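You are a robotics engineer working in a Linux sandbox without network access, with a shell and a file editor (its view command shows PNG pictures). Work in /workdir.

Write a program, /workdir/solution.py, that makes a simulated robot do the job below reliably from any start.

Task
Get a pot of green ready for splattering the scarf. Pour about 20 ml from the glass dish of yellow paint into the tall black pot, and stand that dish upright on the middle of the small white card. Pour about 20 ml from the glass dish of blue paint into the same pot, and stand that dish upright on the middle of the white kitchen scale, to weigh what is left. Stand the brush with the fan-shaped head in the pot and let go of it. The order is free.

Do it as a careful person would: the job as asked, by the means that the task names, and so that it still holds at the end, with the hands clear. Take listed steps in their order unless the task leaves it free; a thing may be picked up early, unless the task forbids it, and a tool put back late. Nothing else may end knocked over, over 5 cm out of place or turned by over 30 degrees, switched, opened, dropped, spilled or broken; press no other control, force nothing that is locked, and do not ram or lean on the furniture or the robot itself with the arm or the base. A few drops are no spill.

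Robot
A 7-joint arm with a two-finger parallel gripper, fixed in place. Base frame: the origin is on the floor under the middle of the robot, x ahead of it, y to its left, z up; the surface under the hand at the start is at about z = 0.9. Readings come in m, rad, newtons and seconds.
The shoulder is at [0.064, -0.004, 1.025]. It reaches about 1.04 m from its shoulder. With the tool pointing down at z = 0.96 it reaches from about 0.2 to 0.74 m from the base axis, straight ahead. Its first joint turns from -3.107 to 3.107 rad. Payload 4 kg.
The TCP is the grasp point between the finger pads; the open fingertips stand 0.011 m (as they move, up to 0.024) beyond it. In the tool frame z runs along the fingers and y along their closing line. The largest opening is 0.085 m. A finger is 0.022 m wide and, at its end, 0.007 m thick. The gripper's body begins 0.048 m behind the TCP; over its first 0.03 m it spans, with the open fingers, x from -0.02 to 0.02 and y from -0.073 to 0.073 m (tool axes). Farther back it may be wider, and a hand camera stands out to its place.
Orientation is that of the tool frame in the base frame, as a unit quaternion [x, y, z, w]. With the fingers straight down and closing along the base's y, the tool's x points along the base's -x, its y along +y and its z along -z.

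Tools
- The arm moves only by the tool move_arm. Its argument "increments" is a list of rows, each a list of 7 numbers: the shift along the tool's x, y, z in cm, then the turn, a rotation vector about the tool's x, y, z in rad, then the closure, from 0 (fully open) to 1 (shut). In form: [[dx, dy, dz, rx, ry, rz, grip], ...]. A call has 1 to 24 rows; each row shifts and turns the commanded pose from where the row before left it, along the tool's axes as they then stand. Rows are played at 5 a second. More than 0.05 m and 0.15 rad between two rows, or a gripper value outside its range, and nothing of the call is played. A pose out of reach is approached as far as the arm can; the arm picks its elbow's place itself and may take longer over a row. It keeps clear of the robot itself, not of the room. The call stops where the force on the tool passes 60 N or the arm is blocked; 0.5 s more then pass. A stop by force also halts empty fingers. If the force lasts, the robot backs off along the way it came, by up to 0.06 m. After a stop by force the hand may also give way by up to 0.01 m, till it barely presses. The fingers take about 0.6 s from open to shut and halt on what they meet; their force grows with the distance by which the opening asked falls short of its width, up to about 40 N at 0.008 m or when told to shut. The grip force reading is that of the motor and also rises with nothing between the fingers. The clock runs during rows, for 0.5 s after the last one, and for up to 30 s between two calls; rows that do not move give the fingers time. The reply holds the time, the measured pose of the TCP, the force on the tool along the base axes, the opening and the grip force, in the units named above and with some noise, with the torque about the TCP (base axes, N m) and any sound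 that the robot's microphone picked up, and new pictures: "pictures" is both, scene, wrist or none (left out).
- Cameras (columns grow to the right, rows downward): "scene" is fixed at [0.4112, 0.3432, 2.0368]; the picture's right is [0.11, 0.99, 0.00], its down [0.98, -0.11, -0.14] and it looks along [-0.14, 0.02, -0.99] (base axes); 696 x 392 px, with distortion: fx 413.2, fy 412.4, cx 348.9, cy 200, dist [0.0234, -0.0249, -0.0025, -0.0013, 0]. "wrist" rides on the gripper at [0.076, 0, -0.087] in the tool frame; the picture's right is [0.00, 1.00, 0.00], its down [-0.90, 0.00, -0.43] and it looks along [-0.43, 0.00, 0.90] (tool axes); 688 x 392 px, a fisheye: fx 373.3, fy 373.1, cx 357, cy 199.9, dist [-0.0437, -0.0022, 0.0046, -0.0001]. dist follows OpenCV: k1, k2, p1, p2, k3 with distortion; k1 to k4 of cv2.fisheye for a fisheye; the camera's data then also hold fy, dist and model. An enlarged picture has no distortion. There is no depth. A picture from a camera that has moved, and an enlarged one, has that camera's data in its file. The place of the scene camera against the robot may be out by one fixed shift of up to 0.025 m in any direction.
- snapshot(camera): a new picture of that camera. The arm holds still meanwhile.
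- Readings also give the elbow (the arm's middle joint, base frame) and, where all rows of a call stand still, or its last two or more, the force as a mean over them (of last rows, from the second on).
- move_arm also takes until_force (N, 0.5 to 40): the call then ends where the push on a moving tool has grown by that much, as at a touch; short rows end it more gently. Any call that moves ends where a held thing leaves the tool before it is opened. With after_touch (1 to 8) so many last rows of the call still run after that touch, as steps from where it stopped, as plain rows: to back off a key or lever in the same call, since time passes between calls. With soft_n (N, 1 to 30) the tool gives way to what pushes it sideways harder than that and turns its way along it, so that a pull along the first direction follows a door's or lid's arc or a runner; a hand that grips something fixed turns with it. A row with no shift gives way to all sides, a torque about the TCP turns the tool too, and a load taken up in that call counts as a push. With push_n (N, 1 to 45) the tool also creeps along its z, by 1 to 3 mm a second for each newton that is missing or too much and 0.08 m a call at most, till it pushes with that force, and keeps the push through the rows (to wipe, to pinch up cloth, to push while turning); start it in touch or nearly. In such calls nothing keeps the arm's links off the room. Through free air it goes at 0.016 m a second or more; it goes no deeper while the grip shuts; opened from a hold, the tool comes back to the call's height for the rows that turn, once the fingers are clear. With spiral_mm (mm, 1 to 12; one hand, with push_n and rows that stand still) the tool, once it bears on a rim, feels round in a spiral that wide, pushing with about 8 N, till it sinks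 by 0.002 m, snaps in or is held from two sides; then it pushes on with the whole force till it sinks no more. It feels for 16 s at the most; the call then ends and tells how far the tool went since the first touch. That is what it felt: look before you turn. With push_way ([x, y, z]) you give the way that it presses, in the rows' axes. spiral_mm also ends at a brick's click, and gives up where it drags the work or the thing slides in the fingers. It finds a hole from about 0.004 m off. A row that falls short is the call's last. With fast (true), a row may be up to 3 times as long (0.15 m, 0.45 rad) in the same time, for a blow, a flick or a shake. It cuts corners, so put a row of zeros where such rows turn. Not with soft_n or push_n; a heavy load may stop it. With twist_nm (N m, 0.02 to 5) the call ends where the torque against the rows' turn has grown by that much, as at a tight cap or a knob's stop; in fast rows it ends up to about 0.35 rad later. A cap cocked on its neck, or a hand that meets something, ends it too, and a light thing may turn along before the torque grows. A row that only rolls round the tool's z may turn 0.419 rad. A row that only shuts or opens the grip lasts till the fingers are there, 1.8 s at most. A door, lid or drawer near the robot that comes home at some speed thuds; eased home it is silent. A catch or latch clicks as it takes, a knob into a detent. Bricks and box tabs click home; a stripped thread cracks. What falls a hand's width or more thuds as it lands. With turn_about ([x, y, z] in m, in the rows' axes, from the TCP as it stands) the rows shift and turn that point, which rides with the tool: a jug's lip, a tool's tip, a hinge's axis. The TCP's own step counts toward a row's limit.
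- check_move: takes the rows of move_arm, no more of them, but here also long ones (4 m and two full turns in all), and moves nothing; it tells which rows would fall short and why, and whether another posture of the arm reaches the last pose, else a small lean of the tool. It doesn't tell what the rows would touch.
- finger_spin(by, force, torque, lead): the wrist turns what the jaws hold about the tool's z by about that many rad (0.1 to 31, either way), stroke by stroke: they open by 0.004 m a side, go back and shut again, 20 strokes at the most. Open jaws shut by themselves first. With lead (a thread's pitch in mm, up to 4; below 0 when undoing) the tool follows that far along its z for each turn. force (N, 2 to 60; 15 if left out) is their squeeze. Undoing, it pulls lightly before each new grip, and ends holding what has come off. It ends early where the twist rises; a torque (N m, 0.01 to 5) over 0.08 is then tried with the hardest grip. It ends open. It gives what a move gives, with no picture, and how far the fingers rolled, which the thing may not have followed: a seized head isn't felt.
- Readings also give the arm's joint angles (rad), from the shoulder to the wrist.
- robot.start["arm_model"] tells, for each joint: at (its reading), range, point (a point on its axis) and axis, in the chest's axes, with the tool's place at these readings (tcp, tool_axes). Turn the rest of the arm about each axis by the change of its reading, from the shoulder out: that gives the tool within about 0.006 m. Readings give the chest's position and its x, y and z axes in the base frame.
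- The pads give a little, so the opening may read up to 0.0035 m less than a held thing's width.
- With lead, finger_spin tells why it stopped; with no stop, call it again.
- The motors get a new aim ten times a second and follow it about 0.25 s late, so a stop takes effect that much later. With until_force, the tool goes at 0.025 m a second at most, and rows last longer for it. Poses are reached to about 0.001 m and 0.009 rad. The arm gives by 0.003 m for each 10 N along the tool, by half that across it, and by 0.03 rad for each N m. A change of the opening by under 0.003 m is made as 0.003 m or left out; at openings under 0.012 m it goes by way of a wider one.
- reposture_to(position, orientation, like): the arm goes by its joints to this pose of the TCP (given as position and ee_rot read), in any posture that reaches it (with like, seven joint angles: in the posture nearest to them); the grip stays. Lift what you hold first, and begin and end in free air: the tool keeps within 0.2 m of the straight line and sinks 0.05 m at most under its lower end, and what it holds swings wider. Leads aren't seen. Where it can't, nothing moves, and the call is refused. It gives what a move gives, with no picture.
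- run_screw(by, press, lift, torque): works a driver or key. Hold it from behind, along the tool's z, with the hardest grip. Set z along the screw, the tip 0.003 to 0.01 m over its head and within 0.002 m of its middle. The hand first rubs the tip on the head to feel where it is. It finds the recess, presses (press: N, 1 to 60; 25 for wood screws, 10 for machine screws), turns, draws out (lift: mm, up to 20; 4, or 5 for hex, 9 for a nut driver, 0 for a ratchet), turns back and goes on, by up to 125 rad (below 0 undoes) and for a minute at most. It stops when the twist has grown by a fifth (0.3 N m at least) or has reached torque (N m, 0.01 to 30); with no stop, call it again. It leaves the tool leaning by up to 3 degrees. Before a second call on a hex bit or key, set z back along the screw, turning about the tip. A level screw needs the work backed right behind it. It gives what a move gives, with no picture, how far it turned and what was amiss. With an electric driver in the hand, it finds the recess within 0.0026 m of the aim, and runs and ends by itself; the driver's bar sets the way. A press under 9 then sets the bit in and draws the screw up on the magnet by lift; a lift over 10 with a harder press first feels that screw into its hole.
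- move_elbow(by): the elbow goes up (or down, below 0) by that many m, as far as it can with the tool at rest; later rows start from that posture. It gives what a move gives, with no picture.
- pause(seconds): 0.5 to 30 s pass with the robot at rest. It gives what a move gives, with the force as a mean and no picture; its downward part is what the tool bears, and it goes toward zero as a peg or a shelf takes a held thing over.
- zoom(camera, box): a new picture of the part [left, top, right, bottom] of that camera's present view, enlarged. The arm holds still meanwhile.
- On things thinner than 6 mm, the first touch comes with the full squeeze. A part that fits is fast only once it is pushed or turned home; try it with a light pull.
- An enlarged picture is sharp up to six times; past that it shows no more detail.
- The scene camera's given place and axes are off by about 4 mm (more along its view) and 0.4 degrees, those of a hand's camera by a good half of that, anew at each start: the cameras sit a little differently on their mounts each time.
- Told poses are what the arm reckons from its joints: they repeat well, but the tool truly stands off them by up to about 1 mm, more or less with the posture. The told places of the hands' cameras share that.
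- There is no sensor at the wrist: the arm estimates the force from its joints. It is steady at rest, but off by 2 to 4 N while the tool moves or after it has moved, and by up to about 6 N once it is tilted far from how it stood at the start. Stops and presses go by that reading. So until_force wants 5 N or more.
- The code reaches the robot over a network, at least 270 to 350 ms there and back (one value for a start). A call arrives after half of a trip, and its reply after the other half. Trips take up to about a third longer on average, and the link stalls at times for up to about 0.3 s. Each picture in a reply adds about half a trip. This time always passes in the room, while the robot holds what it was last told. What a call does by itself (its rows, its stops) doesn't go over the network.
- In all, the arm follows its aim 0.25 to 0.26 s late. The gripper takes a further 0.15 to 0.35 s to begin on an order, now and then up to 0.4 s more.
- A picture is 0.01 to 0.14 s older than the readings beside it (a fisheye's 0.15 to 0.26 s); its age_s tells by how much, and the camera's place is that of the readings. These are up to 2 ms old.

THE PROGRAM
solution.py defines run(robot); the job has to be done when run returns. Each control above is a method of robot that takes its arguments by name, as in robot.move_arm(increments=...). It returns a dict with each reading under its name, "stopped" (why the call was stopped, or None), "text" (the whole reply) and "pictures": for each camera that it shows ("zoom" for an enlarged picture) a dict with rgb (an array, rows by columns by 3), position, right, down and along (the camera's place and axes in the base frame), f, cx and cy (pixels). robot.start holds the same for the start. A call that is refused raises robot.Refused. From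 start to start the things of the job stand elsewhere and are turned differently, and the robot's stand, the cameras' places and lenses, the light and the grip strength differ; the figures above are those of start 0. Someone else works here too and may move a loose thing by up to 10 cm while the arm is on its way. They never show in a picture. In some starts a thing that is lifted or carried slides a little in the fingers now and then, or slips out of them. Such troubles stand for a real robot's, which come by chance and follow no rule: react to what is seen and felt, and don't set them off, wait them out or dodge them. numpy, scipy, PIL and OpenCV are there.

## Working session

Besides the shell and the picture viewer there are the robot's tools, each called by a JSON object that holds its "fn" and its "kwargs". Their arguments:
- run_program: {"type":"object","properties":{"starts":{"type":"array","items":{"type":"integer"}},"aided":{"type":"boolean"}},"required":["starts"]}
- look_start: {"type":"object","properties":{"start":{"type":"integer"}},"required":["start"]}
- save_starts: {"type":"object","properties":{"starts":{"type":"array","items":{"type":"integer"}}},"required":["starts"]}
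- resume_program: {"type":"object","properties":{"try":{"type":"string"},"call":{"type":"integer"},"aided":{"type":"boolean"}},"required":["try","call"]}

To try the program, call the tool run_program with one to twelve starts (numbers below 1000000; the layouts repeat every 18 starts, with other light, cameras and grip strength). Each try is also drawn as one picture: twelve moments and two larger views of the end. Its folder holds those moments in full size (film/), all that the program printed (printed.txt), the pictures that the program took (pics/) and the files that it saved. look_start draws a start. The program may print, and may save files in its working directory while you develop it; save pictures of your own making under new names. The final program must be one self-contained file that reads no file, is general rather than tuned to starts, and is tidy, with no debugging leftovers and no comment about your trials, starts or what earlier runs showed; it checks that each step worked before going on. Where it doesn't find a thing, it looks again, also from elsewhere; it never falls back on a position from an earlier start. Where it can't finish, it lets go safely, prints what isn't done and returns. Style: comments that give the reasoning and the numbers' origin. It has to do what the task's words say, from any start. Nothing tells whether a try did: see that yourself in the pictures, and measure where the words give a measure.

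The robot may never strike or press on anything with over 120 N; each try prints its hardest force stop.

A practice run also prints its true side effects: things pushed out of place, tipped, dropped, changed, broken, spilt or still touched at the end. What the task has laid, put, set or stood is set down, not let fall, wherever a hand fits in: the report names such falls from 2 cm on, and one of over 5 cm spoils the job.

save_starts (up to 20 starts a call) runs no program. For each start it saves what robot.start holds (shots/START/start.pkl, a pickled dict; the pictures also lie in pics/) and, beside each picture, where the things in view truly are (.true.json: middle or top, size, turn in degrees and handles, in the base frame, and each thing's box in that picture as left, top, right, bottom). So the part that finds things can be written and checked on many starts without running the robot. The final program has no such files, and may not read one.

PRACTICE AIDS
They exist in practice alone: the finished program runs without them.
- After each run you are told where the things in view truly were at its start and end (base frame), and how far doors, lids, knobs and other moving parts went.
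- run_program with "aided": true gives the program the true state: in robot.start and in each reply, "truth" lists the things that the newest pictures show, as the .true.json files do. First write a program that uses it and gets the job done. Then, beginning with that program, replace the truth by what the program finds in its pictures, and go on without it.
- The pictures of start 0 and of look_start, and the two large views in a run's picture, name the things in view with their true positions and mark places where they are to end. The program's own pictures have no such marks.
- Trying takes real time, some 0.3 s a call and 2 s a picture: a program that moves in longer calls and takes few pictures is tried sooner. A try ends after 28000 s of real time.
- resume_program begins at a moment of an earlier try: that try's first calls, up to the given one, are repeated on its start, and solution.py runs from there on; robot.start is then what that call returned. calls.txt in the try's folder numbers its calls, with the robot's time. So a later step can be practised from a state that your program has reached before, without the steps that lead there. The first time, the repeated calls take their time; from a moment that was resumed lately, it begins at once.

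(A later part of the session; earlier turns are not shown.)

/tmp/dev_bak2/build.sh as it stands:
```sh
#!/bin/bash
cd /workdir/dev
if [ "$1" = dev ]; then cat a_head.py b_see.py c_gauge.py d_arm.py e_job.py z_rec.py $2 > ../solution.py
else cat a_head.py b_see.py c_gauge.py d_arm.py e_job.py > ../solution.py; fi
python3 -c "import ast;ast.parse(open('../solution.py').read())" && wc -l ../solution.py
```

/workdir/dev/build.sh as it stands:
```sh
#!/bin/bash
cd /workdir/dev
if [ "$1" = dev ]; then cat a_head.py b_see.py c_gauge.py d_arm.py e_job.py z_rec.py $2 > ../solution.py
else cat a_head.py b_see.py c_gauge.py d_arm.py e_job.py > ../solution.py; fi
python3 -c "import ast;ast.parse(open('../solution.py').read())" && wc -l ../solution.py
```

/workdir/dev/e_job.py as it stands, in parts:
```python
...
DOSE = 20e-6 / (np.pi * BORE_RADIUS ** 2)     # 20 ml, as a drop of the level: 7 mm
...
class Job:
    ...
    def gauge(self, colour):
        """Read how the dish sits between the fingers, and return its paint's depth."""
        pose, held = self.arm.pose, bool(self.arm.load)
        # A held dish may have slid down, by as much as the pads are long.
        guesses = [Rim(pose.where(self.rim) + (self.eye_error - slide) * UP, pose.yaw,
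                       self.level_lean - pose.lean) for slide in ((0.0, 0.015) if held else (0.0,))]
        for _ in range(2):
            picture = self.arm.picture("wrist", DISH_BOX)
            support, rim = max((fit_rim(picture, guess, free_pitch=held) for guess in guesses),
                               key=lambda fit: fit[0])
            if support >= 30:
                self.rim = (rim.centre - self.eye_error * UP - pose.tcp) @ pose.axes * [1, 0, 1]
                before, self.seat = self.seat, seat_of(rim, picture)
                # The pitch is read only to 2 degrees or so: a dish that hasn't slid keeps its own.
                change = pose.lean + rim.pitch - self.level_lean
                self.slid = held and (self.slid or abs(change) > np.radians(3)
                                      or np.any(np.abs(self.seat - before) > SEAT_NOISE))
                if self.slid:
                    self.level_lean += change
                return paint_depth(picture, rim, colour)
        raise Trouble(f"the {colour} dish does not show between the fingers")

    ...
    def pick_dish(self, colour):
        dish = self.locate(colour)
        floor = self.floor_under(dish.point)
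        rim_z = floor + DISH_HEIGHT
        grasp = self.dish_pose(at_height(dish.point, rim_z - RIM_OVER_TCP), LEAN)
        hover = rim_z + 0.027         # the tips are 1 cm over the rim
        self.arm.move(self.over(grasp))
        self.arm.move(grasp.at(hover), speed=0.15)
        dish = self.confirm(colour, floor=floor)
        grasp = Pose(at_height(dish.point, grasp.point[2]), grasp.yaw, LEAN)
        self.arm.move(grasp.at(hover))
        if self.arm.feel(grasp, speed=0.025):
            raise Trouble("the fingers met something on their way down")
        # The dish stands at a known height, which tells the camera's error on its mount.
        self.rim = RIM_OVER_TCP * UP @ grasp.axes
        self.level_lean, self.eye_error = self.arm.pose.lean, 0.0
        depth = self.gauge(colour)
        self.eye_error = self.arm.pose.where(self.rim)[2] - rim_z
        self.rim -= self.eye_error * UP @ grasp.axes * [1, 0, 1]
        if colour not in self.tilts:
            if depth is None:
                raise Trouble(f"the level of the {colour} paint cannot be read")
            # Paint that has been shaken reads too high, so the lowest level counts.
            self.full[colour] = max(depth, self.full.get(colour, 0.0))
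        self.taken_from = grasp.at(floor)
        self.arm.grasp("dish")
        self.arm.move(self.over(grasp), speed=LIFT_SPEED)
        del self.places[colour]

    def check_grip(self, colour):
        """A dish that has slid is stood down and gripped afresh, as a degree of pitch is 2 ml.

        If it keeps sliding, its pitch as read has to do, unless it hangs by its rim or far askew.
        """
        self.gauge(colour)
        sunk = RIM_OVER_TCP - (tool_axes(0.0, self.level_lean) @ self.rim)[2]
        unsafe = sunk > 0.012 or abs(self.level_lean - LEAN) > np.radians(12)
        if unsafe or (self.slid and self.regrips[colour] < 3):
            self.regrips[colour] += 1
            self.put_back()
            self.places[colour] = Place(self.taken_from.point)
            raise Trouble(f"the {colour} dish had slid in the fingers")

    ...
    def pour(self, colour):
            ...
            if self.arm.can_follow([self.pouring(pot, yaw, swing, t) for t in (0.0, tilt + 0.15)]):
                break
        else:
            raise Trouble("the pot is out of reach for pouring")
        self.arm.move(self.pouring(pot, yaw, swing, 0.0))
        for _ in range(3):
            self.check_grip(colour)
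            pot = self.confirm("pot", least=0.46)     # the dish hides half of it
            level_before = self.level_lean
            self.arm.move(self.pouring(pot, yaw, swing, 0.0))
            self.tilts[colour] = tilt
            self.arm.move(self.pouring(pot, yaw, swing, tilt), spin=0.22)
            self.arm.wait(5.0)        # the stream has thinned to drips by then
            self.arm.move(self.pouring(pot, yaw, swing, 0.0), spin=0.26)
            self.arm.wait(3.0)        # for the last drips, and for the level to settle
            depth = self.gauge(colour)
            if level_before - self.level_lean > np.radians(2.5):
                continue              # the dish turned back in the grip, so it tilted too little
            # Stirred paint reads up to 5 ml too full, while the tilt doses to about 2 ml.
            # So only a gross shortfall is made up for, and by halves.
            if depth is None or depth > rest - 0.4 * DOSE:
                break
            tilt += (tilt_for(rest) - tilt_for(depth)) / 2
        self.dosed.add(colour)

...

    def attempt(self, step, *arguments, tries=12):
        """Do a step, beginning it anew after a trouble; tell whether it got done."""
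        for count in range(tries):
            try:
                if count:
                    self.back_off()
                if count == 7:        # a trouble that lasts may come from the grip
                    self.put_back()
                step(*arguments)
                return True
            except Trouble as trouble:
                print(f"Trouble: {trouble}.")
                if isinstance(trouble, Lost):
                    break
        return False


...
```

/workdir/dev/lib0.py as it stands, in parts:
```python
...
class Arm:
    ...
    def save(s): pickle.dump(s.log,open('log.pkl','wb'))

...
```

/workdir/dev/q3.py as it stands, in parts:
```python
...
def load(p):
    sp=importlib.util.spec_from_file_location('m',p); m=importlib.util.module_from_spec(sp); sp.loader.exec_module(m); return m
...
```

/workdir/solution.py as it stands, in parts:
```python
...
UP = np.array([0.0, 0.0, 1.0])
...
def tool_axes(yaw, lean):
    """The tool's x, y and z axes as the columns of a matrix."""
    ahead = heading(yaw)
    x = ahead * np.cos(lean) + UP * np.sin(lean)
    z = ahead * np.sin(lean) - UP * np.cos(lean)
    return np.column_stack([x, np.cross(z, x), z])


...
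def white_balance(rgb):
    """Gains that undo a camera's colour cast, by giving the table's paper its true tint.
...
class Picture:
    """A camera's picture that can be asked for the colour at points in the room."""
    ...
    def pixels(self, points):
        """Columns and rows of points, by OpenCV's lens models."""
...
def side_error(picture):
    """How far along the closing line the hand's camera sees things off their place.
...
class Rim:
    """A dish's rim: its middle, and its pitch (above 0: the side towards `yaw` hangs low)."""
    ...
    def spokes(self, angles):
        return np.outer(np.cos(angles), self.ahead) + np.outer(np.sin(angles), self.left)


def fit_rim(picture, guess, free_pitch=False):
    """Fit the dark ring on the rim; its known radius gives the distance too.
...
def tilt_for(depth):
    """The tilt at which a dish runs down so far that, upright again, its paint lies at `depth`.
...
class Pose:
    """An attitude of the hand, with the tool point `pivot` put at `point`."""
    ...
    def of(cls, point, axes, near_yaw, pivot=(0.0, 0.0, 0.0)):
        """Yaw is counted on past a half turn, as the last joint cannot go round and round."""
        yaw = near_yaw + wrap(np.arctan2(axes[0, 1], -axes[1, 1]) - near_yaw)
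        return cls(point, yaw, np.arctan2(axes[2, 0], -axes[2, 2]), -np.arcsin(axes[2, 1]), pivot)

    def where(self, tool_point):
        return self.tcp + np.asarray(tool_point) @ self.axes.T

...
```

```bash
cd /workdir/dev; cat > q17.py <<'EOF'
"""Replay held gauges of aided logs: each guess's fit against the true tilt."""
import sys,glob,pickle,numpy as np
sys.dont_write_bytecode=True
sys.path.insert(0,'/workdir')
import solution as S
from PIL import Image, ImageDraw
tiles=[]
for d in sys.argv[1:]:
    log=pickle.load(open('/workdir/runs/'+d+'/log.pkl','rb')); st=log[0]['rep']; rd=st
    w=st['pictures']['wrist']; se=S.side_error(S.Picture(w,st,True)); g=S.white_balance(w['rgb']); print(d)
    for i,e in enumerate(log):
        if e['name'] in('move_arm','reposture_to','pause'): rd=e['rep']
        if e['name']=='zoom' and 'gauge' in e['at']:
            p=S.Picture(e['rep']['pictures']['zoom'],rd,True,g,None,se); pose=S.Pose.of(rd['position'],p.axes,0.0)
            T=[t for t in e['rep'].get('truth') or [] if 'paint dish' in t['name']]
            if not T: continue
            t=min(T,key=lambda t:np.linalg.norm(np.array(t['centre'])-pose.tcp))
            if rd['opening']>0.08:
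                s,rim=S.fit_rim(p,S.Rim(pose.where(S.RIM_OVER_TCP*S.UP@S.tool_axes(0,S.LEAN)),pose.yaw,0),False)
                rimt=(rim.centre-pose.tcp)@pose.axes*[1,0,1]; L=pose.lean; continue
            fits=[S.fit_rim(p,S.Rim(pose.where(rimt)-s*S.UP,pose.yaw,L-pose.lean),True) for s in (0,0.015)]
            s,rim=max(fits,key=lambda f:f[0])
            if t['tilt']>=2 or abs(rim.pitch)>0.045:
                print(' ',i,t['name'][0],'true',t['tilt'],' | '.join('%3d %5.1f'%(s,np.degrees(r.pitch)) for s,r in fits))
                if abs(abs(np.degrees(rim.pitch))-t['tilt'])>2.2:
                    im=Image.fromarray(p.rgb.astype('uint8')); D=ImageDraw.Draw(im)
                    u,v=p.pixels(rim.centre+S.RING_RADIUS*rim.spokes(np.linspace(0,6.28,60)))
                    for a,b in zip(u,v): D.ellipse([a-1.5,b-1.5,a+1.5,b+1.5],fill='red')
                    D.text((5,5),'%s %d true %d fit %.1f'%(d,i,t['tilt'],np.degrees(rim.pitch)),fill='red'); tiles.append(im.resize((500,500)))
W=Image.new('RGB',(1500,500*-(-len(tiles)//3)))
for k,t in enumerate(tiles): W.paste(t,(500*(k%3),500*(k//3)))
W.save('/workdir/m.png')
EOF
python3 q17.py 036_start202 036_start322 036_start209 036_start438 035_start204 035_start210 035_start438 034_start438 019_start116 019_start122 019_start123
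```

```text
036_start202
  40 y true 2  71  -1.0 |  71  -1.0
  48 y true 2  60  -0.3 |  60  -0.3
  78 b true 1  64  -3.0 |  64  -3.0
  112 b true 2  66  -1.2 |  66  -1.2
036_start322
  18 y true 2  72  -1.0 |  72  -1.0
  68 y true 5  69  -4.7 |  69  -4.7
  69 y true 5  71  -4.7 |  71  -4.7
  92 y true 9 106  -8.7 | 106  -8.7
036_start209
  55 b true 3  70  -3.1 |  70  -3.1
  89 b true 4  63  -4.5 |  63  -4.5
  90 b true 4  63  -4.5 |  63  -4.5
036_start438
  30 y true 2  57   0.5 |  57   0.5
  76 b true 2  65  -1.5 |  66  13.9
  110 b true 5  57   2.7 |  57   2.7
  111 b true 5  57   2.7 |  58   2.8
  139 b true 3  66  -2.0 |  66  -2.0
035_start204
  18 y true 3  52   0.9 |  52   0.9
  26 y true 3  52  -1.5 |  53  -1.4
  29 y true 4  63  -3.1 |  63  -3.1
035_start210
  29 y true 2  36   0.9 |  34   0.6
035_start438
  29 y true 2  44  -1.2 |   0  -0.2
034_start438
  18 y true 2  76   0.2 |  76   0.2
  26 y true 2  66   1.5 |  67   1.5
  30 y true 0  67   2.8 |  71   3.1
  72 b true 2  53  -0.4 |  53  -0.4
019_start116
  29 y true 2  70  -1.3 |  70  -1.3
019_start122
  29 y true 2  75  -2.2 |  75  -2.2
019_start123
  40 y true 4  65  -3.4 |  65  -3.4
  48 y true 5  49   0.7 |  70  -4.2
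  59 y true 6  78  -5.6 |  78  -5.6
```

View /workdir/m.png

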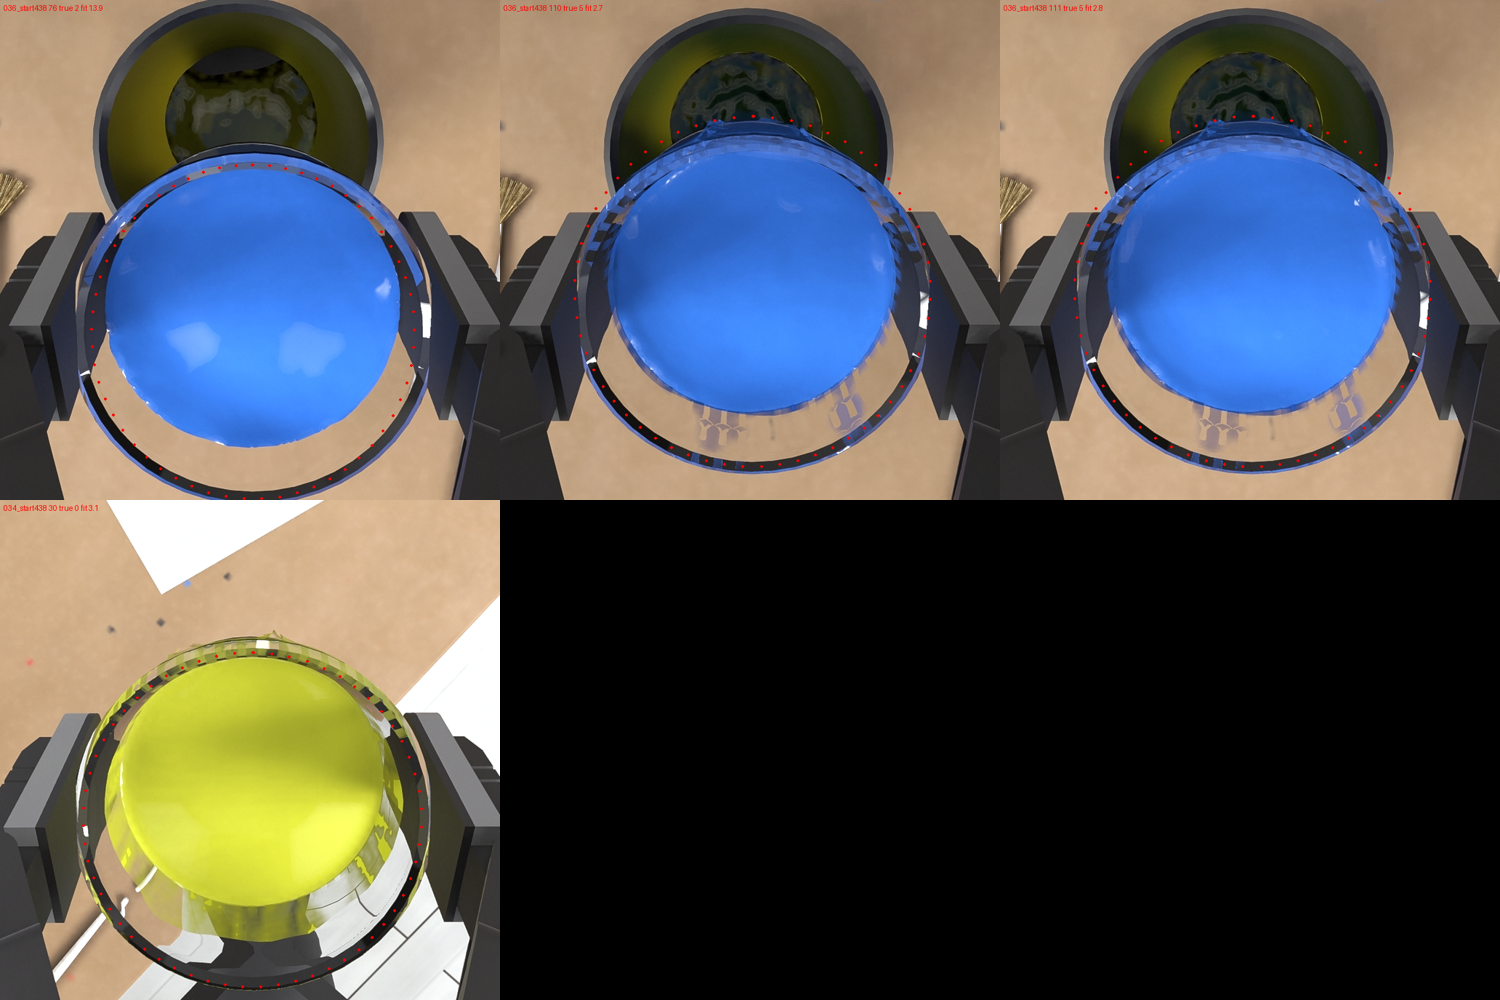

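```bash
cd /workdir/dev; python3 - <<'EOF'
p='/workdir/dev/e_job.py'; s=open(p).read()
def rep(a,b):
    global s
    assert s.count(a)==1,a
    s=s.replace(a,b)
rep('''            support, rim = max((fit_rim(picture, guess, free_pitch=held) for guess in guesses),
                               key=lambda fit: fit[0])
''','''            # Of two fits about as good, the one that has turned less is the likelier.
            support, rim = max((fit_rim(picture, guess, free_pitch=held) for guess in guesses),
                               key=lambda fit: fit[0] - 100 * abs(fit[1].pitch - guesses[0].pitch))
''')
rep("self.regrips[colour] < 3","self.regrips[colour] < 5")
rep('''            level_before = self.level_lean
''','')
a=s.index("            depth = self.gauge(colour)\n            if level_before"); b=s.index("        self.dosed.add(colour)")
s=s[:a]+'''            # Stirred paint reads up to 5 ml too full, while the tilt doses to about 2 ml.  So
            # only 8 ml or more are made up for, and by halves.  But a dish that slid may have
            # turned back: that one is tilted as far once more, which cannot overdo the dose.
            depth = self.gauge(colour)
            if depth is None or depth > rest - (0.15 if self.slid else 0.4) * DOSE:
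                break
            if not self.slid:
                tilt += (tilt_for(rest) - tilt_for(depth)) / 2
'''+s[b:]
rep("tries=12):","tries=15):")
rep("if count == 7:        # a trouble","if count == 9:        # a trouble")
open(p,'w').write(s)
EOF
./build.sh; awk 'length>100' ../solution.py; diff final_v2.py ../solution.py
```

```text
1190 ../solution.py
499a500,507
> def seat_of(rim, picture):
>     """Where a dish sits in the hand, by the two things that the ring gives sharply:
>     the angle at which the camera sees its side next to the hand, and its distance.
>     """
>     x, _, z = (rim.centre - RING_RADIUS * rim.ahead - picture.eye) @ picture.axes
>     return np.array([np.arctan2(x, z), np.linalg.norm(rim.centre - picture.eye)])
> 
> 
521c529
<     stops with that plane still 2.2 mm over the lip (calibrated by weight).
---
>     stops with that plane still 1.9 mm over the lip (calibrated by weight).
526c534
<     heights = np.maximum(BORE_DEPTH + 0.0022 - np.outer(np.tan(tilts), from_lip), 0)
---
>     heights = np.maximum(BORE_DEPTH + 0.0019 - np.outer(np.tan(tilts), from_lip), 0)
718a727
> SEAT_NOISE = (0.006, 0.002)   # the most that seat_of() changes for a dish that hasn't slid
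768a778
>         self.regrips = {"yellow": 0, "blue": 0}
771a782,783
>         self.seat = None          # where it last sat in the hand,
>         self.slid = False         # whether it has slid since it was gripped,
884a897
>             # Of two fits about as good, the one that has turned less is the likelier.
886c899
<                                key=lambda fit: fit[0])
---
>                                key=lambda fit: fit[0] - 100 * abs(fit[1].pitch - guesses[0].pitch))
889c902,903
<                 # The pitch is read to a degree or so: small changes are mostly noise.
---
>                 before, self.seat = self.seat, seat_of(rim, picture)
>                 # The pitch is read only to 2 degrees or so: a dish that hasn't slid keeps its own.
891c905,908
<                 self.level_lean += change * np.clip(abs(change) / np.radians(3), 0.2, 1.0)
---
>                 self.slid = held and (self.slid or abs(change) > np.radians(3)
>                                       or np.any(np.abs(self.seat - before) > SEAT_NOISE))
>                 if self.slid:
>                     self.level_lean += change
929c946,949
<         """A dish that hangs by its rim, or askew, is stood down to be gripped afresh."""
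---
>         """A dish that has slid is stood down and gripped afresh, as a degree of pitch is 2 ml.
> 
>         If it keeps sliding, its pitch as read has to do, unless it hangs by its rim or far askew.
>         """
931,932c951,954
<         rim_height = (tool_axes(0.0, self.level_lean) @ self.rim)[2]
<         if rim_height < RIM_OVER_TCP - 0.012 or abs(self.level_lean - LEAN) > np.radians(12):
---
>         sunk = RIM_OVER_TCP - (tool_axes(0.0, self.level_lean) @ self.rim)[2]
>         unsafe = sunk > 0.012 or abs(self.level_lean - LEAN) > np.radians(12)
>         if unsafe or (self.slid and self.regrips[colour] < 5):
>             self.regrips[colour] += 1
963d984
<         self.check_grip(colour)
964a986
>             self.check_grip(colour)
966d987
<             level_before = self.level_lean
972a994,996
>             # Stirred paint reads up to 5 ml too full, while the tilt doses to about 2 ml.  So
>             # only 8 ml or more are made up for, and by halves.  But a dish that slid may have
>             # turned back: that one is tilted as far once more, which cannot overdo the dose.
974,978c998
<             if level_before - self.level_lean > np.radians(3):
<                 continue              # the dish turned back in the grip, so it tilted too little
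<             # Stirred paint reads up to 5 ml too full, while the tilt doses to about 2 ml.
<             # So only a gross shortfall is made up for, and by halves.
<             if depth is None or depth > rest - 0.4 * DOSE:
---
>             if depth is None or depth > rest - (0.15 if self.slid else 0.4) * DOSE:
980c1000,1001
<             tilt += (tilt_for(rest) - tilt_for(depth)) / 2
---
>             if not self.slid:
>                 tilt += (tilt_for(rest) - tilt_for(depth)) / 2
1140c1161
<     def attempt(self, step, *arguments, tries=8):
---
>     def attempt(self, step, *arguments, tries=15):
1146c1167
<                 if count == 4:        # a trouble that lasts may come from the grip
---
>                 if count == 9:        # a trouble that lasts may come from the grip
```

```bash
cd /workdir; md5sum solution.py; cp solution.py dev/final_v3.py
```

```text
988ea401c49fe658e929f5c0343aae12  solution.py
```

{"fn": "run_program", "kwargs": {"starts": [500,501,502,503,504,505,506,507,508,509,510,511]}}

```text
start 500: the program ran to its end; ended at 278 s after 123 calls; force stops 0; side effects: none; picture: runs/037_start500/film.png
truly, at the start (base frame, m): yellow paint dish middle [0.554, 0.315, 0.918], turned 179.0 degrees; brush pot middle [0.472, 0.409, 0.962], turned -14.0 degrees; blank gift card middle [0.661, 0.204, 0.9], turned 157.0 degrees; blue paint dish middle [0.288, 0.483, 0.918], turned 53.0 degrees; kitchen scale pan top [0.161, 0.614, 0.918], turned -45.0 degrees; fan brush middle [0.478, 0.141, 0.904], turned 163.0 degrees; kitchen scale tare button middle [0.127, 0.501, 0.919], slid to -0.0 (shut 0.0, open 0.002); kitchen scale middle [0.148, 0.601, 0.909], turned -45.0 degrees
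truly, at the end (base frame, m): yellow paint dish middle [0.661, 0.204, 0.919], turned 124.0 degrees; brush pot middle [0.472, 0.409, 0.962], turned -14.0 degrees; blank gift card middle [0.661, 0.204, 0.9], turned 157.0 degrees; blue paint dish middle [0.163, 0.612, 0.936], turned 66.0 degrees; kitchen scale pan top [0.161, 0.614, 0.918], turned -45.0 degrees; fan brush middle [0.469, 0.428, 0.995], turned -75.0 degrees; kitchen scale tare button middle [0.127, 0.501, 0.919], slid to -0.0 (shut 0.0, open 0.002); kitchen scale middle [0.148, 0.601, 0.909], turned -45.0 degrees
truly, parts that move: kitchen scale tare button slides from 0 (shut) to 2 (open) mm: -0 at the start, -0 to -0 on the way, -0 at the end
By its level, about 22 ml of the yellow is poured; the dish stands 1 mm from the middle of the card.
By its level, about 20 ml of the blue is poured; the dish stands 2 mm from the middle of the scale.
The brush stands in the pot.

start 501: the program ran to its end; ended at 294 s after 137 calls; force stops 0; side effects: none; picture: runs/037_start501/film.png
truly, at the start (base frame, m): yellow paint dish middle [0.559, 0.228, 0.918], turned -56.0 degrees; brush pot middle [0.484, 0.343, 0.962], turned -67.0 degrees; blank gift card middle [0.656, 0.143, 0.9], turned -61.0 degrees; blue paint dish middle [0.307, 0.473, 0.918], turned -173.0 degrees; kitchen scale pan top [0.196, 0.578, 0.918], turned -45.0 degrees; fan brush middle [0.379, 0.267, 0.904], turned -21.0 degrees; kitchen scale tare button middle [0.162, 0.466, 0.919], slid to -0.0 (shut 0.0, open 0.002); kitchen scale middle [0.184, 0.566, 0.909], turned -45.0 degrees
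truly, at the end (base frame, m): yellow paint dish middle [0.657, 0.145, 0.919], turned -91.0 degrees; brush pot middle [0.484, 0.343, 0.962], turned -67.0 degrees; blank gift card middle [0.656, 0.143, 0.9], turned -61.0 degrees; blue paint dish middle [0.195, 0.578, 0.936], turned 153.0 degrees; kitchen scale pan top [0.196, 0.578, 0.918], turned -45.0 degrees; fan brush middle [0.479, 0.361, 0.995], turned -80.0 degrees; kitchen scale tare button middle [0.162, 0.466, 0.919], slid to -0.0 (shut 0.0, open 0.002); kitchen scale middle [0.184, 0.566, 0.909], turned -45.0 degrees
truly, parts that move: kitchen scale tare button slides from 0 (shut) to 2 (open) mm: -0 at the start, -0 to -0 on the way, -0 at the end
By its level, about 19 ml of the yellow is poured; the dish stands 2 mm from the middle of the card.
Trouble: the dish has slipped out of the fingers.
By its level, about 14 ml of the blue is poured; the dish stands 1 mm from the middle of the scale.
The brush stands in the pot.

start 502: the program ran to its end; ended at 403 s after 218 calls; force stops 0; side effects: none; picture: runs/037_start502/film.png
truly, at the start (base frame, m): yellow paint dish middle [0.543, 0.309, 0.918], turned 15.0 degrees; brush pot middle [0.421, 0.445, 0.962], turned -53.0 degrees; blank gift card middle [0.586, 0.09, 0.9], turned -2.0 degrees; blue paint dish middle [0.346, 0.54, 0.918], turned 148.0 degrees; kitchen scale pan top [0.161, 0.614, 0.918], turned -45.0 degrees; fan brush middle [0.294, 0.369, 0.904], turned -61.0 degrees; kitchen scale tare button middle [0.126, 0.501, 0.919], slid to -0.0 (shut 0.0, open 0.002); kitchen scale middle [0.148, 0.601, 0.909], turned -45.0 degrees
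truly, at the end (base frame, m): yellow paint dish middle [0.588, 0.092, 0.919], turned -6.0 degrees; brush pot middle [0.422, 0.44, 0.962], turned -55.0 degrees; blank gift card middle [0.586, 0.09, 0.9], turned -2.0 degrees; blue paint dish middle [0.162, 0.616, 0.936], turned -137.0 degrees; kitchen scale pan top [0.161, 0.614, 0.918], turned -45.0 degrees; fan brush middle [0.4, 0.502, 0.983], turned 112.0 degrees; kitchen scale tare button middle [0.126, 0.501, 0.919], slid to -0.0 (shut 0.0, open 0.002); kitchen scale middle [0.148, 0.601, 0.909], turned -45.0 degrees
truly, parts that move: kitchen scale tare button slides from 0 (shut) to 2 (open) mm: -0 at the start, -0 to -0 on the way, -0 at the end
By its level, about 21 ml of the yellow is poured; the dish stands 3 mm from the middle of the card.
By its level, about 17 ml of the blue is poured; the dish stands 2 mm from the middle of the scale.
Trouble: brush seems to have been moved.
Trouble: the brush does not stand in the pot.
Trouble: there is no room for the hand.
Trouble: there is no room for the hand.
Trouble: there is no room for the hand.
Trouble: there is no room for the hand.
Trouble: there is no room for the hand.
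Trouble: there is no room for the hand.
Trouble: there is no room for the hand.
Trouble: there is no room for the hand.
Trouble: there is no room for the hand.
Trouble: there is no room for the hand.
Trouble: there is no room for the hand.
Trouble: there is no room for the hand.
Trouble: there is no room for the hand.
Not done: standing the brush in the pot.

start 503: the program ran to its end; ended at 376 s after 177 calls; force stops 0; side effects: none; picture: runs/037_start503/film.png
truly, at the start (base frame, m): yellow paint dish middle [0.511, 0.288, 0.918], turned 52.0 degrees; brush pot middle [0.4, 0.413, 0.962], turned -61.0 degrees; blank gift card middle [0.597, 0.097, 0.9], turned -126.0 degrees; blue paint dish middle [0.294, 0.535, 0.918], turned -170.0 degrees; kitchen scale pan top [0.126, 0.578, 0.918], turned -45.0 degrees; fan brush middle [0.268, 0.308, 0.904], turned -74.0 degrees
truly, at the end (base frame, m): yellow paint dish middle [0.601, 0.1, 0.919], turned 26.0 degrees; brush pot middle [0.4, 0.413, 0.962], turned -61.0 degrees; blank gift card middle [0.597, 0.097, 0.9], turned -126.0 degrees; blue paint dish middle [0.126, 0.581, 0.936], turned 159.0 degrees; kitchen scale pan top [0.126, 0.578, 0.918], turned -45.0 degrees; fan brush middle [0.397, 0.434, 0.997], turned -68.0 degrees; kitchen scale tare button middle [0.091, 0.466, 0.919], slid to -0.0 (shut 0.0, open 0.002); kitchen scale middle [0.113, 0.566, 0.909], turned -45.0 degrees
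truly, parts that move: kitchen scale tare button slides from 0 (shut) to 2 (open) mm: -0 at the start, -0 to -0 on the way, -0 at the end
Trouble: the yellow dish had slid in the fingers.
By its level, about 23 ml of the yellow is poured; the dish stands 5 mm from the middle of the card.
Trouble: the blue dish had slid in the fingers.
By its level, about 15 ml of the blue is poured; the dish stands 2 mm from the middle of the scale.
The brush stands in the pot.

start 504: the program ran to its end; ended at 503 s after 236 calls; force stops 0; side effects: none; picture: runs/037_start504/film.png
truly, at the start (base frame, m): yellow paint dish middle [0.492, 0.355, 0.918], turned -130.0 degrees; brush pot middle [0.321, 0.43, 0.962], turned 74.0 degrees; blank gift card middle [0.552, 0.095, 0.9], turned -148.0 degrees; blue paint dish middle [0.267, 0.525, 0.918], turned 41.0 degrees; kitchen scale pan top [0.091, 0.614, 0.918], turned -45.0 degrees; fan brush middle [0.325, 0.242, 0.904], turned -59.0 degrees; kitchen scale tare button middle [0.056, 0.501, 0.919], slid to -0.0 (shut 0.0, open 0.002); kitchen scale middle [0.078, 0.601, 0.909], turned -45.0 degrees
truly, at the end (base frame, m): yellow paint dish middle [0.554, 0.099, 0.919], turned -153.0 degrees; brush pot middle [0.321, 0.43, 0.962], turned 74.0 degrees; blank gift card middle [0.552, 0.095, 0.9], turned -148.0 degrees; blue paint dish middle [0.088, 0.615, 0.936], turned 123.0 degrees; kitchen scale pan top [0.091, 0.614, 0.918], turned -45.0 degrees; fan brush middle [0.313, 0.449, 0.997], turned -62.0 degrees; kitchen scale tare button middle [0.056, 0.501, 0.919], slid to -0.0 (shut 0.0, open 0.002); kitchen scale middle [0.078, 0.601, 0.909], turned -45.0 degrees
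truly, parts that move: kitchen scale tare button slides from 0 (shut) to 2 (open) mm: -0 at the start, -0 to -0 on the way, -0 at the end
By its level, about 20 ml of the yellow is poured; the dish stands 5 mm from the middle of the card.
Trouble: the blue dish had slid in the fingers.
Trouble: the blue dish had slid in the fingers.
Trouble: the dish has slipped out of the fingers.
Trouble: the blue dish had slid in the fingers.
Trouble: the blue dish had slid in the fingers.
By its level, about 17 ml of the blue is poured; the dish stands 5 mm from the middle of the scale.
The brush stands in the pot.

start 505: the program ran to its end; ended at 267 s after 122 calls; force stops 0; side effects: none; picture: runs/037_start505/film.png
truly, at the start (base frame, m): yellow paint dish middle [0.555, 0.278, 0.918], turned -167.0 degrees; brush pot middle [0.463, 0.363, 0.962], turned 138.0 degrees; blank gift card middle [0.641, -0.053, 0.9], turned 149.0 degrees; blue paint dish middle [0.314, 0.429, 0.918], turned 154.0 degrees; kitchen scale pan top [0.161, 0.543, 0.918], turned -45.0 degrees; fan brush middle [0.281, 0.328, 0.904], turned 127.0 degrees
truly, at the end (base frame, m): yellow paint dish middle [0.643, -0.052, 0.919], turned 108.0 degrees; brush pot middle [0.463, 0.363, 0.962], turned 138.0 degrees; blank gift card middle [0.641, -0.053, 0.9], turned 149.0 degrees; blue paint dish middle [0.162, 0.543, 0.936], turned 175.0 degrees; kitchen scale pan top [0.161, 0.543, 0.918], turned -45.0 degrees; fan brush middle [0.459, 0.38, 0.994], turned -78.0 degrees; kitchen scale tare button middle [0.126, 0.431, 0.919], slid to -0.0 (shut 0.0, open 0.002); kitchen scale middle [0.148, 0.53, 0.909], turned -45.0 degrees
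truly, parts that move: kitchen scale tare button slides from 0 (shut) to 2 (open) mm: -0 at the start, -0 to -0 on the way, -0 at the end
By its level, about 22 ml of the yellow is poured; the dish stands 3 mm from the middle of the card.
By its level, about 15 ml of the blue is poured; the dish stands 0 mm from the middle of the scale.
The brush stands in the pot.

start 506: the program ran to its end; ended at 314 s after 145 calls; force stops 0; side effects: none; picture: runs/037_start506/film.png
truly, at the start (base frame, m): yellow paint dish middle [0.472, 0.321, 0.918], turned -87.0 degrees; brush pot middle [0.365, 0.386, 0.962], turned 132.0 degrees; blank gift card middle [0.487, 0.067, 0.9], turned -63.0 degrees; blue paint dish middle [0.3, 0.503, 0.918], turned 158.0 degrees; kitchen scale pan top [0.126, 0.578, 0.918], turned -45.0 degrees; fan brush middle [0.299, 0.274, 0.904], turned -65.0 degrees
truly, at the end (base frame, m): yellow paint dish middle [0.489, 0.066, 0.919], turned -156.0 degrees; brush pot middle [0.365, 0.386, 0.962], turned 132.0 degrees; blank gift card middle [0.487, 0.067, 0.9], turned -63.0 degrees; blue paint dish middle [0.127, 0.579, 0.936], turned -141.0 degrees; kitchen scale pan top [0.126, 0.578, 0.918], turned -45.0 degrees; fan brush middle [0.36, 0.401, 0.992], turned -71.0 degrees; kitchen scale tare button middle [0.091, 0.466, 0.919], slid to -0.0 (shut 0.0, open 0.002); kitchen scale middle [0.113, 0.566, 0.909], turned -45.0 degrees
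truly, parts that move: kitchen scale tare button slides from 0 (shut) to 2 (open) mm: -0 at the start, -0 to -0 on the way, -0 at the end
Trouble: the yellow dish had slid in the fingers.
By its level, about 22 ml of the yellow is poured; the dish stands 2 mm from the middle of the card.
By its level, about 18 ml of the blue is poured; the dish stands 2 mm from the middle of the scale.
The brush stands in the pot.

start 507: the program ran to its end; ended at 367 s after 170 calls; force stops 0; side effects: none; picture: runs/037_start507/film.png
truly, at the start (base frame, m): yellow paint dish middle [0.468, 0.296, 0.918], turned 55.0 degrees; brush pot middle [0.382, 0.413, 0.962], turned -163.0 degrees; blank gift card middle [0.588, 0.062, 0.9], turned -173.0 degrees; blue paint dish middle [0.237, 0.533, 0.918], turned 152.0 degrees; kitchen scale pan top [0.09, 0.614, 0.918], turned -45.0 degrees; fan brush middle [0.371, 0.23, 0.904], turned 138.0 degrees
truly, at the end (base frame, m): yellow paint dish middle [0.588, 0.062, 0.919], turned 22.0 degrees; brush pot middle [0.382, 0.413, 0.962], turned -163.0 degrees; blank gift card middle [0.588, 0.063, 0.9], turned -173.0 degrees; blue paint dish middle [0.089, 0.614, 0.936], turned 136.0 degrees; kitchen scale pan top [0.09, 0.614, 0.918], turned -45.0 degrees; fan brush middle [0.375, 0.43, 0.995], turned -67.0 degrees; kitchen scale tare button middle [0.056, 0.501, 0.919], slid to -0.0 (shut 0.0, open 0.002); kitchen scale middle [0.078, 0.601, 0.909], turned -45.0 degrees
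truly, parts that move: kitchen scale tare button slides from 0 (shut) to 2 (open) mm: -0 at the start, -0 to -0 on the way, -0 at the end
Trouble: the yellow dish had slid in the fingers.
Trouble: the yellow dish had slid in the fingers.
By its level, about 13 ml of the yellow is poured; the dish stands 1 mm from the middle of the card.
By its level, about 13 ml of the blue is poured; the dish stands 0 mm from the middle of the scale.
The brush stands in the pot.

start 508: the program ran to its end; ended at 295 s after 133 calls; force stops 0; side effects: none; picture: runs/037_start508/film.png
truly, at the start (base frame, m): yellow paint dish middle [0.576, -0.085, 0.918], turned 83.0 degrees; brush pot middle [0.57, 0.035, 0.962], turned -22.0 degrees; blank gift card middle [0.503, -0.264, 0.9], turned 139.0 degrees; blue paint dish middle [0.583, 0.182, 0.918], turned 175.0 degrees; kitchen scale pan top [0.498, 0.37, 0.918], turned -90.0 degrees; fan brush middle [0.405, 0.047, 0.904], turned 100.0 degrees; kitchen scale tare button middle [0.394, 0.315, 0.919], slid to -0.0 (shut 0.0, open 0.002); kitchen scale middle [0.48, 0.37, 0.909], turned -90.0 degrees
truly, at the end (base frame, m): yellow paint dish middle [0.505, -0.264, 0.919], turned 13.0 degrees; brush pot middle [0.57, 0.035, 0.962], turned -22.0 degrees; blank gift card middle [0.503, -0.264, 0.9], turned 139.0 degrees; blue paint dish middle [0.498, 0.371, 0.936], turned -163.0 degrees; kitchen scale pan top [0.498, 0.37, 0.918], turned -90.0 degrees; fan brush middle [0.578, 0.052, 0.995], turned -115.0 degrees; kitchen scale tare button middle [0.394, 0.315, 0.919], slid to -0.0 (shut 0.0, open 0.002); kitchen scale middle [0.48, 0.37, 0.909], turned -90.0 degrees
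truly, parts that move: kitchen scale tare button slides from 0 (shut) to 2 (open) mm: -0 at the start, -0 to -0 on the way, -0 at the end
By its level, about 20 ml of the yellow is poured; the dish stands 2 mm from the middle of the card.
By its level, about 18 ml of the blue is poured; the dish stands 1 mm from the middle of the scale.
Trouble: brush seems to have been moved.
The brush stands in the pot.

start 509: the program ran to its end; ended at 262 s after 120 calls; force stops 0; side effects: none; picture: runs/037_start509/film.png
truly, at the start (base frame, m): yellow paint dish middle [0.536, 0.219, 0.918], turned 144.0 degrees; brush pot middle [0.394, 0.34, 0.962], turned 89.0 degrees; blank gift card middle [0.56, -0.013, 0.9], turned 178.0 degrees; blue paint dish middle [0.258, 0.425, 0.918], turned 82.0 degrees; kitchen scale pan top [0.126, 0.508, 0.918], turned -45.0 degrees; fan brush middle [0.39, 0.15, 0.904], turned -28.0 degrees; kitchen scale tare button middle [0.091, 0.395, 0.919], slid to -0.0 (shut 0.0, open 0.002); kitchen scale middle [0.113, 0.495, 0.909], turned -45.0 degrees
truly, at the end (base frame, m): yellow paint dish middle [0.56, -0.011, 0.919], turned 117.0 degrees; brush pot middle [0.394, 0.34, 0.962], turned 89.0 degrees; blank gift card middle [0.56, -0.013, 0.9], turned 178.0 degrees; blue paint dish middle [0.125, 0.508, 0.936], turned 60.0 degrees; kitchen scale pan top [0.126, 0.508, 0.918], turned -45.0 degrees; fan brush middle [0.385, 0.359, 0.996], turned -74.0 degrees; kitchen scale tare button middle [0.091, 0.395, 0.919], slid to -0.0 (shut 0.0, open 0.002); kitchen scale middle [0.113, 0.495, 0.909], turned -45.0 degrees
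truly, parts that move: kitchen scale tare button slides from 0 (shut) to 2 (open) mm: -0 at the start, -0 to -0 on the way, -0 at the end
By its level, about 22 ml of the yellow is poured; the dish stands 3 mm from the middle of the card.
By its level, about 18 ml of the blue is poured; the dish stands 2 mm from the middle of the scale.
The brush stands in the pot.

start 510: the program ran to its end; ended at 271 s after 122 calls; force stops 0; side effects: none; picture: runs/037_start510/film.png
truly, at the start (base frame, m): yellow paint dish middle [0.451, -0.135, 0.918], turned -173.0 degrees; brush pot middle [0.449, 0.061, 0.962], turned 100.0 degrees; blank gift card middle [0.483, -0.428, 0.9], turned 72.0 degrees; blue paint dish middle [0.485, 0.212, 0.918], turned -44.0 degrees; kitchen scale pan top [0.448, 0.37, 0.918], turned -90.0 degrees; fan brush middle [0.336, -0.076, 0.904], turned 94.0 degrees
truly, at the end (base frame, m): yellow paint dish middle [0.485, -0.429, 0.919], turned 161.0 degrees; brush pot middle [0.449, 0.061, 0.962], turned 100.0 degrees; blank gift card middle [0.483, -0.428, 0.9], turned 72.0 degrees; blue paint dish middle [0.447, 0.37, 0.936], turned -49.0 degrees; kitchen scale pan top [0.448, 0.37, 0.918], turned -90.0 degrees; fan brush middle [0.454, 0.079, 0.995], turned -107.0 degrees; kitchen scale tare button middle [0.344, 0.315, 0.919], slid to -0.0 (shut 0.0, open 0.002); kitchen scale middle [0.43, 0.37, 0.909], turned -90.0 degrees
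truly, parts that move: kitchen scale tare button slides from 0 (shut) to 2 (open) mm: -0 at the start, -0 to -0 on the way, -0 at the end
By its level, about 22 ml of the yellow is poured; the dish stands 2 mm from the middle of the card.
By its level, about 20 ml of the blue is poured; the dish stands 1 mm from the middle of the scale.
The brush stands in the pot.

start 511: the program ran to its end; ended at 266 s after 123 calls; force stops 0; side effects: none; picture: runs/037_start511/film.png
truly, at the start (base frame, m): yellow paint dish middle [0.536, 0.249, 0.918], turned 124.0 degrees; brush pot middle [0.375, 0.34, 0.962], turned -165.0 degrees; blank gift card middle [0.635, -0.062, 0.9], turned 68.0 degrees; blue paint dish middle [0.302, 0.452, 0.918], turned -123.0 degrees; kitchen scale pan top [0.161, 0.543, 0.918], turned -45.0 degrees; fan brush middle [0.277, 0.254, 0.904], turned -38.0 degrees
truly, at the end (base frame, m): yellow paint dish middle [0.636, -0.058, 0.919], turned 90.0 degrees; brush pot middle [0.375, 0.34, 0.962], turned -165.0 degrees; blank gift card middle [0.635, -0.062, 0.9], turned 68.0 degrees; blue paint dish middle [0.159, 0.543, 0.936], turned -54.0 degrees; kitchen scale pan top [0.161, 0.543, 0.918], turned -45.0 degrees; fan brush middle [0.37, 0.356, 0.994], turned -73.0 degrees; kitchen scale tare button middle [0.126, 0.431, 0.919], slid to -0.0 (shut 0.0, open 0.002); kitchen scale middle [0.148, 0.53, 0.909], turned -45.0 degrees
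truly, parts that move: kitchen scale tare button slides from 0 (shut) to 2 (open) mm: -0 at the start, -0 to -0 on the way, -0 at the end
By its level, about 21 ml of the yellow is poured; the dish stands 5 mm from the middle of the card.
By its level, about 17 ml of the blue is poured; the dish stands 1 mm from the middle of the scale.
The brush stands in the pot.
```

```bash
cd /workdir; python3 dev/q6.py 037; ls runs/037_start502/pics | tr '\n' ' '; sed -n 88,175p runs/037_start502/calls.txt | tr '\n' ';'
```

```text
000_scene.json 000_scene.png 000_wrist.json 000_wrist.png 004_wrist.json 004_wrist.png 009_wrist.json 009_wrist.png 012_zoom.json 012_zoom.png 017_zoom.json 017_zoom.png 019_wrist.json 019_wrist.png 023_zoom.json 023_zoom.png 024_wrist.json 024_wrist.png 034_zoom.json 034_zoom.png 038_wrist.json 038_wrist.png 039_zoom.json 039_zoom.png 044_wrist.json 044_wrist.png 051_zoom.json 051_zoom.png 055_wrist.json 055_wrist.png 056_wrist.json 056_wrist.png 060_wrist.json 060_wrist.png 065_wrist.json 065_wrist.png 069_zoom.json 069_zoom.png 073_zoom.json 073_zoom.png 075_wrist.json 075_wrist.png 079_zoom.json 079_zoom.png 080_wrist.json 080_wrist.png 088_zoom.json 088_zoom.png 090_wrist.json 090_wrist.png 092_zoom.json 092_zoom.png 096_wrist.json 096_wrist.png 102_zoom.json 102_zoom.png 106_wrist.json 106_wrist.png 107_wrist.json 107_wrist.png 109_wrist.json 109_wrist.png 114_wrist.json 114_wrist.png 117_wrist.json 117_wrist.png 124_wrist.json 124_wrist.png 127_wrist.json 127_wrist.png 130_wrist.json 130_wrist.png 134_wrist.json 134_wrist.png 143_wrist.json 143_wrist.png 155_wrist.json 155_wrist.png 167_wrist.json 167_wrist.png 168_wrist.json 168_wrist.png 172_wrist.json 172_wrist.png 173_scene.json 173_scene.png 175_wrist.json 175_wrist.png 177_wrist.json 177_wrist.png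 178_scene.json 178_scene.png 180_wrist.json 180_wrist.png 182_wrist.json 182_wrist.png 186_wrist.json 186_wrist.png 189_wrist.json 189_wrist.png 191_wrist.json 191_wrist.png 197_wrist.json 197_wrist.png 202_wrist.json 202_wrist.png 208_wrist.json 208_wrist.png 213_wrist.json 213_wrist.png 218_wrist.json 218_wrist.png 224_wrist.json 224_wrist.png 229_wrist.json 229_wrist.png 234_wrist.json 234_wrist.png 239_wrist.json 239_wrist.png 245_wrist.json 245_wrist.png 250_wrist.json 250_wrist.png 88 188.2 s move_arm;89 191.6 s move_arm;90 191.9 s snapshot;91 194.7 s move_arm;92 197.1 s move_arm;93 197.4 s snapshot;94 197.8 s check_move;95 200.7 s move_arm;96 202.9 s move_arm;97 206.3 s move_arm;98 209.7 s move_arm;99 210.0 s snapshot;100 212.4 s move_arm;101 212.8 s snapshot;102 214.2 s check_move;103 219.6 s move_arm;104 219.9 s snapshot;105 222.8 s move_arm;106 225.2 s move_arm;107 225.5 s snapshot;108 229.3 s move_arm;109 231.1 s move_arm;110 232.5 s move_arm;111 234.4 s move_arm;112 239.6 s move_arm;113 243.0 s move_arm;114 246.5 s move_arm;115 246.9 s snapshot;116 247.3 s check_move;117 251.0 s move_arm;118 254.6 s move_arm;119 258.8 s move_arm;120 260.7 s move_arm;121 263.5 s move_arm;122 267.1 s move_arm;123 270.6 s move_arm;124 272.3 s move_arm;125 272.6 s snapshot;126 274.8 s move_arm;127 276.6 s pause;128 278.9 s move_arm;129 280.7 s move_arm;130 281.0 s check_move;131 282.4 s move_arm;132 284.1 s move_arm;133 288.9 s move_arm;134 292.3 s move_arm;135 295.7 s move_arm;136 296.0 s snapshot;137 296.5 s snapshot;138 297.1 s check_move;139 298.5 s move_arm;140 300.5 s move_arm;141 300.9 s snapshot;142 302.4 s snapshot;143 306.5 s move_arm;144 306.8 s snapshot;145 312.3 s move_arm;146 312.6 s snapshot;147 314.1 s snapshot;148 320.3 s move_arm;149 320.6 s snapshot;150 323.2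 s move_arm;151 323.6 s snapshot;152 325.1 s check_move;153 326.6 s move_arm;154 328.6 s move_arm;155 328.9 s snapshot;156 331.6 s move_arm;157 331.9 s snapshot;158 334.4 s move_arm;159 334.7 s snapshot;160 336.4 s check_move;161 336.7 s check_move;162 337.0 s check_move;163 338.4 s move_arm;164 339.8 s move_arm;165 340.1 s snapshot;166 342.6 s check_move;167 342.9 s check_move;168 344.3 s move_arm;169 345.7 s move_arm;170 346.1 s snapshot;171 348.4 s check_move;172 348.8 s check_move;173 350.2 s move_arm;174 351.6 s move_arm;175 351.9 s snapshot;
```

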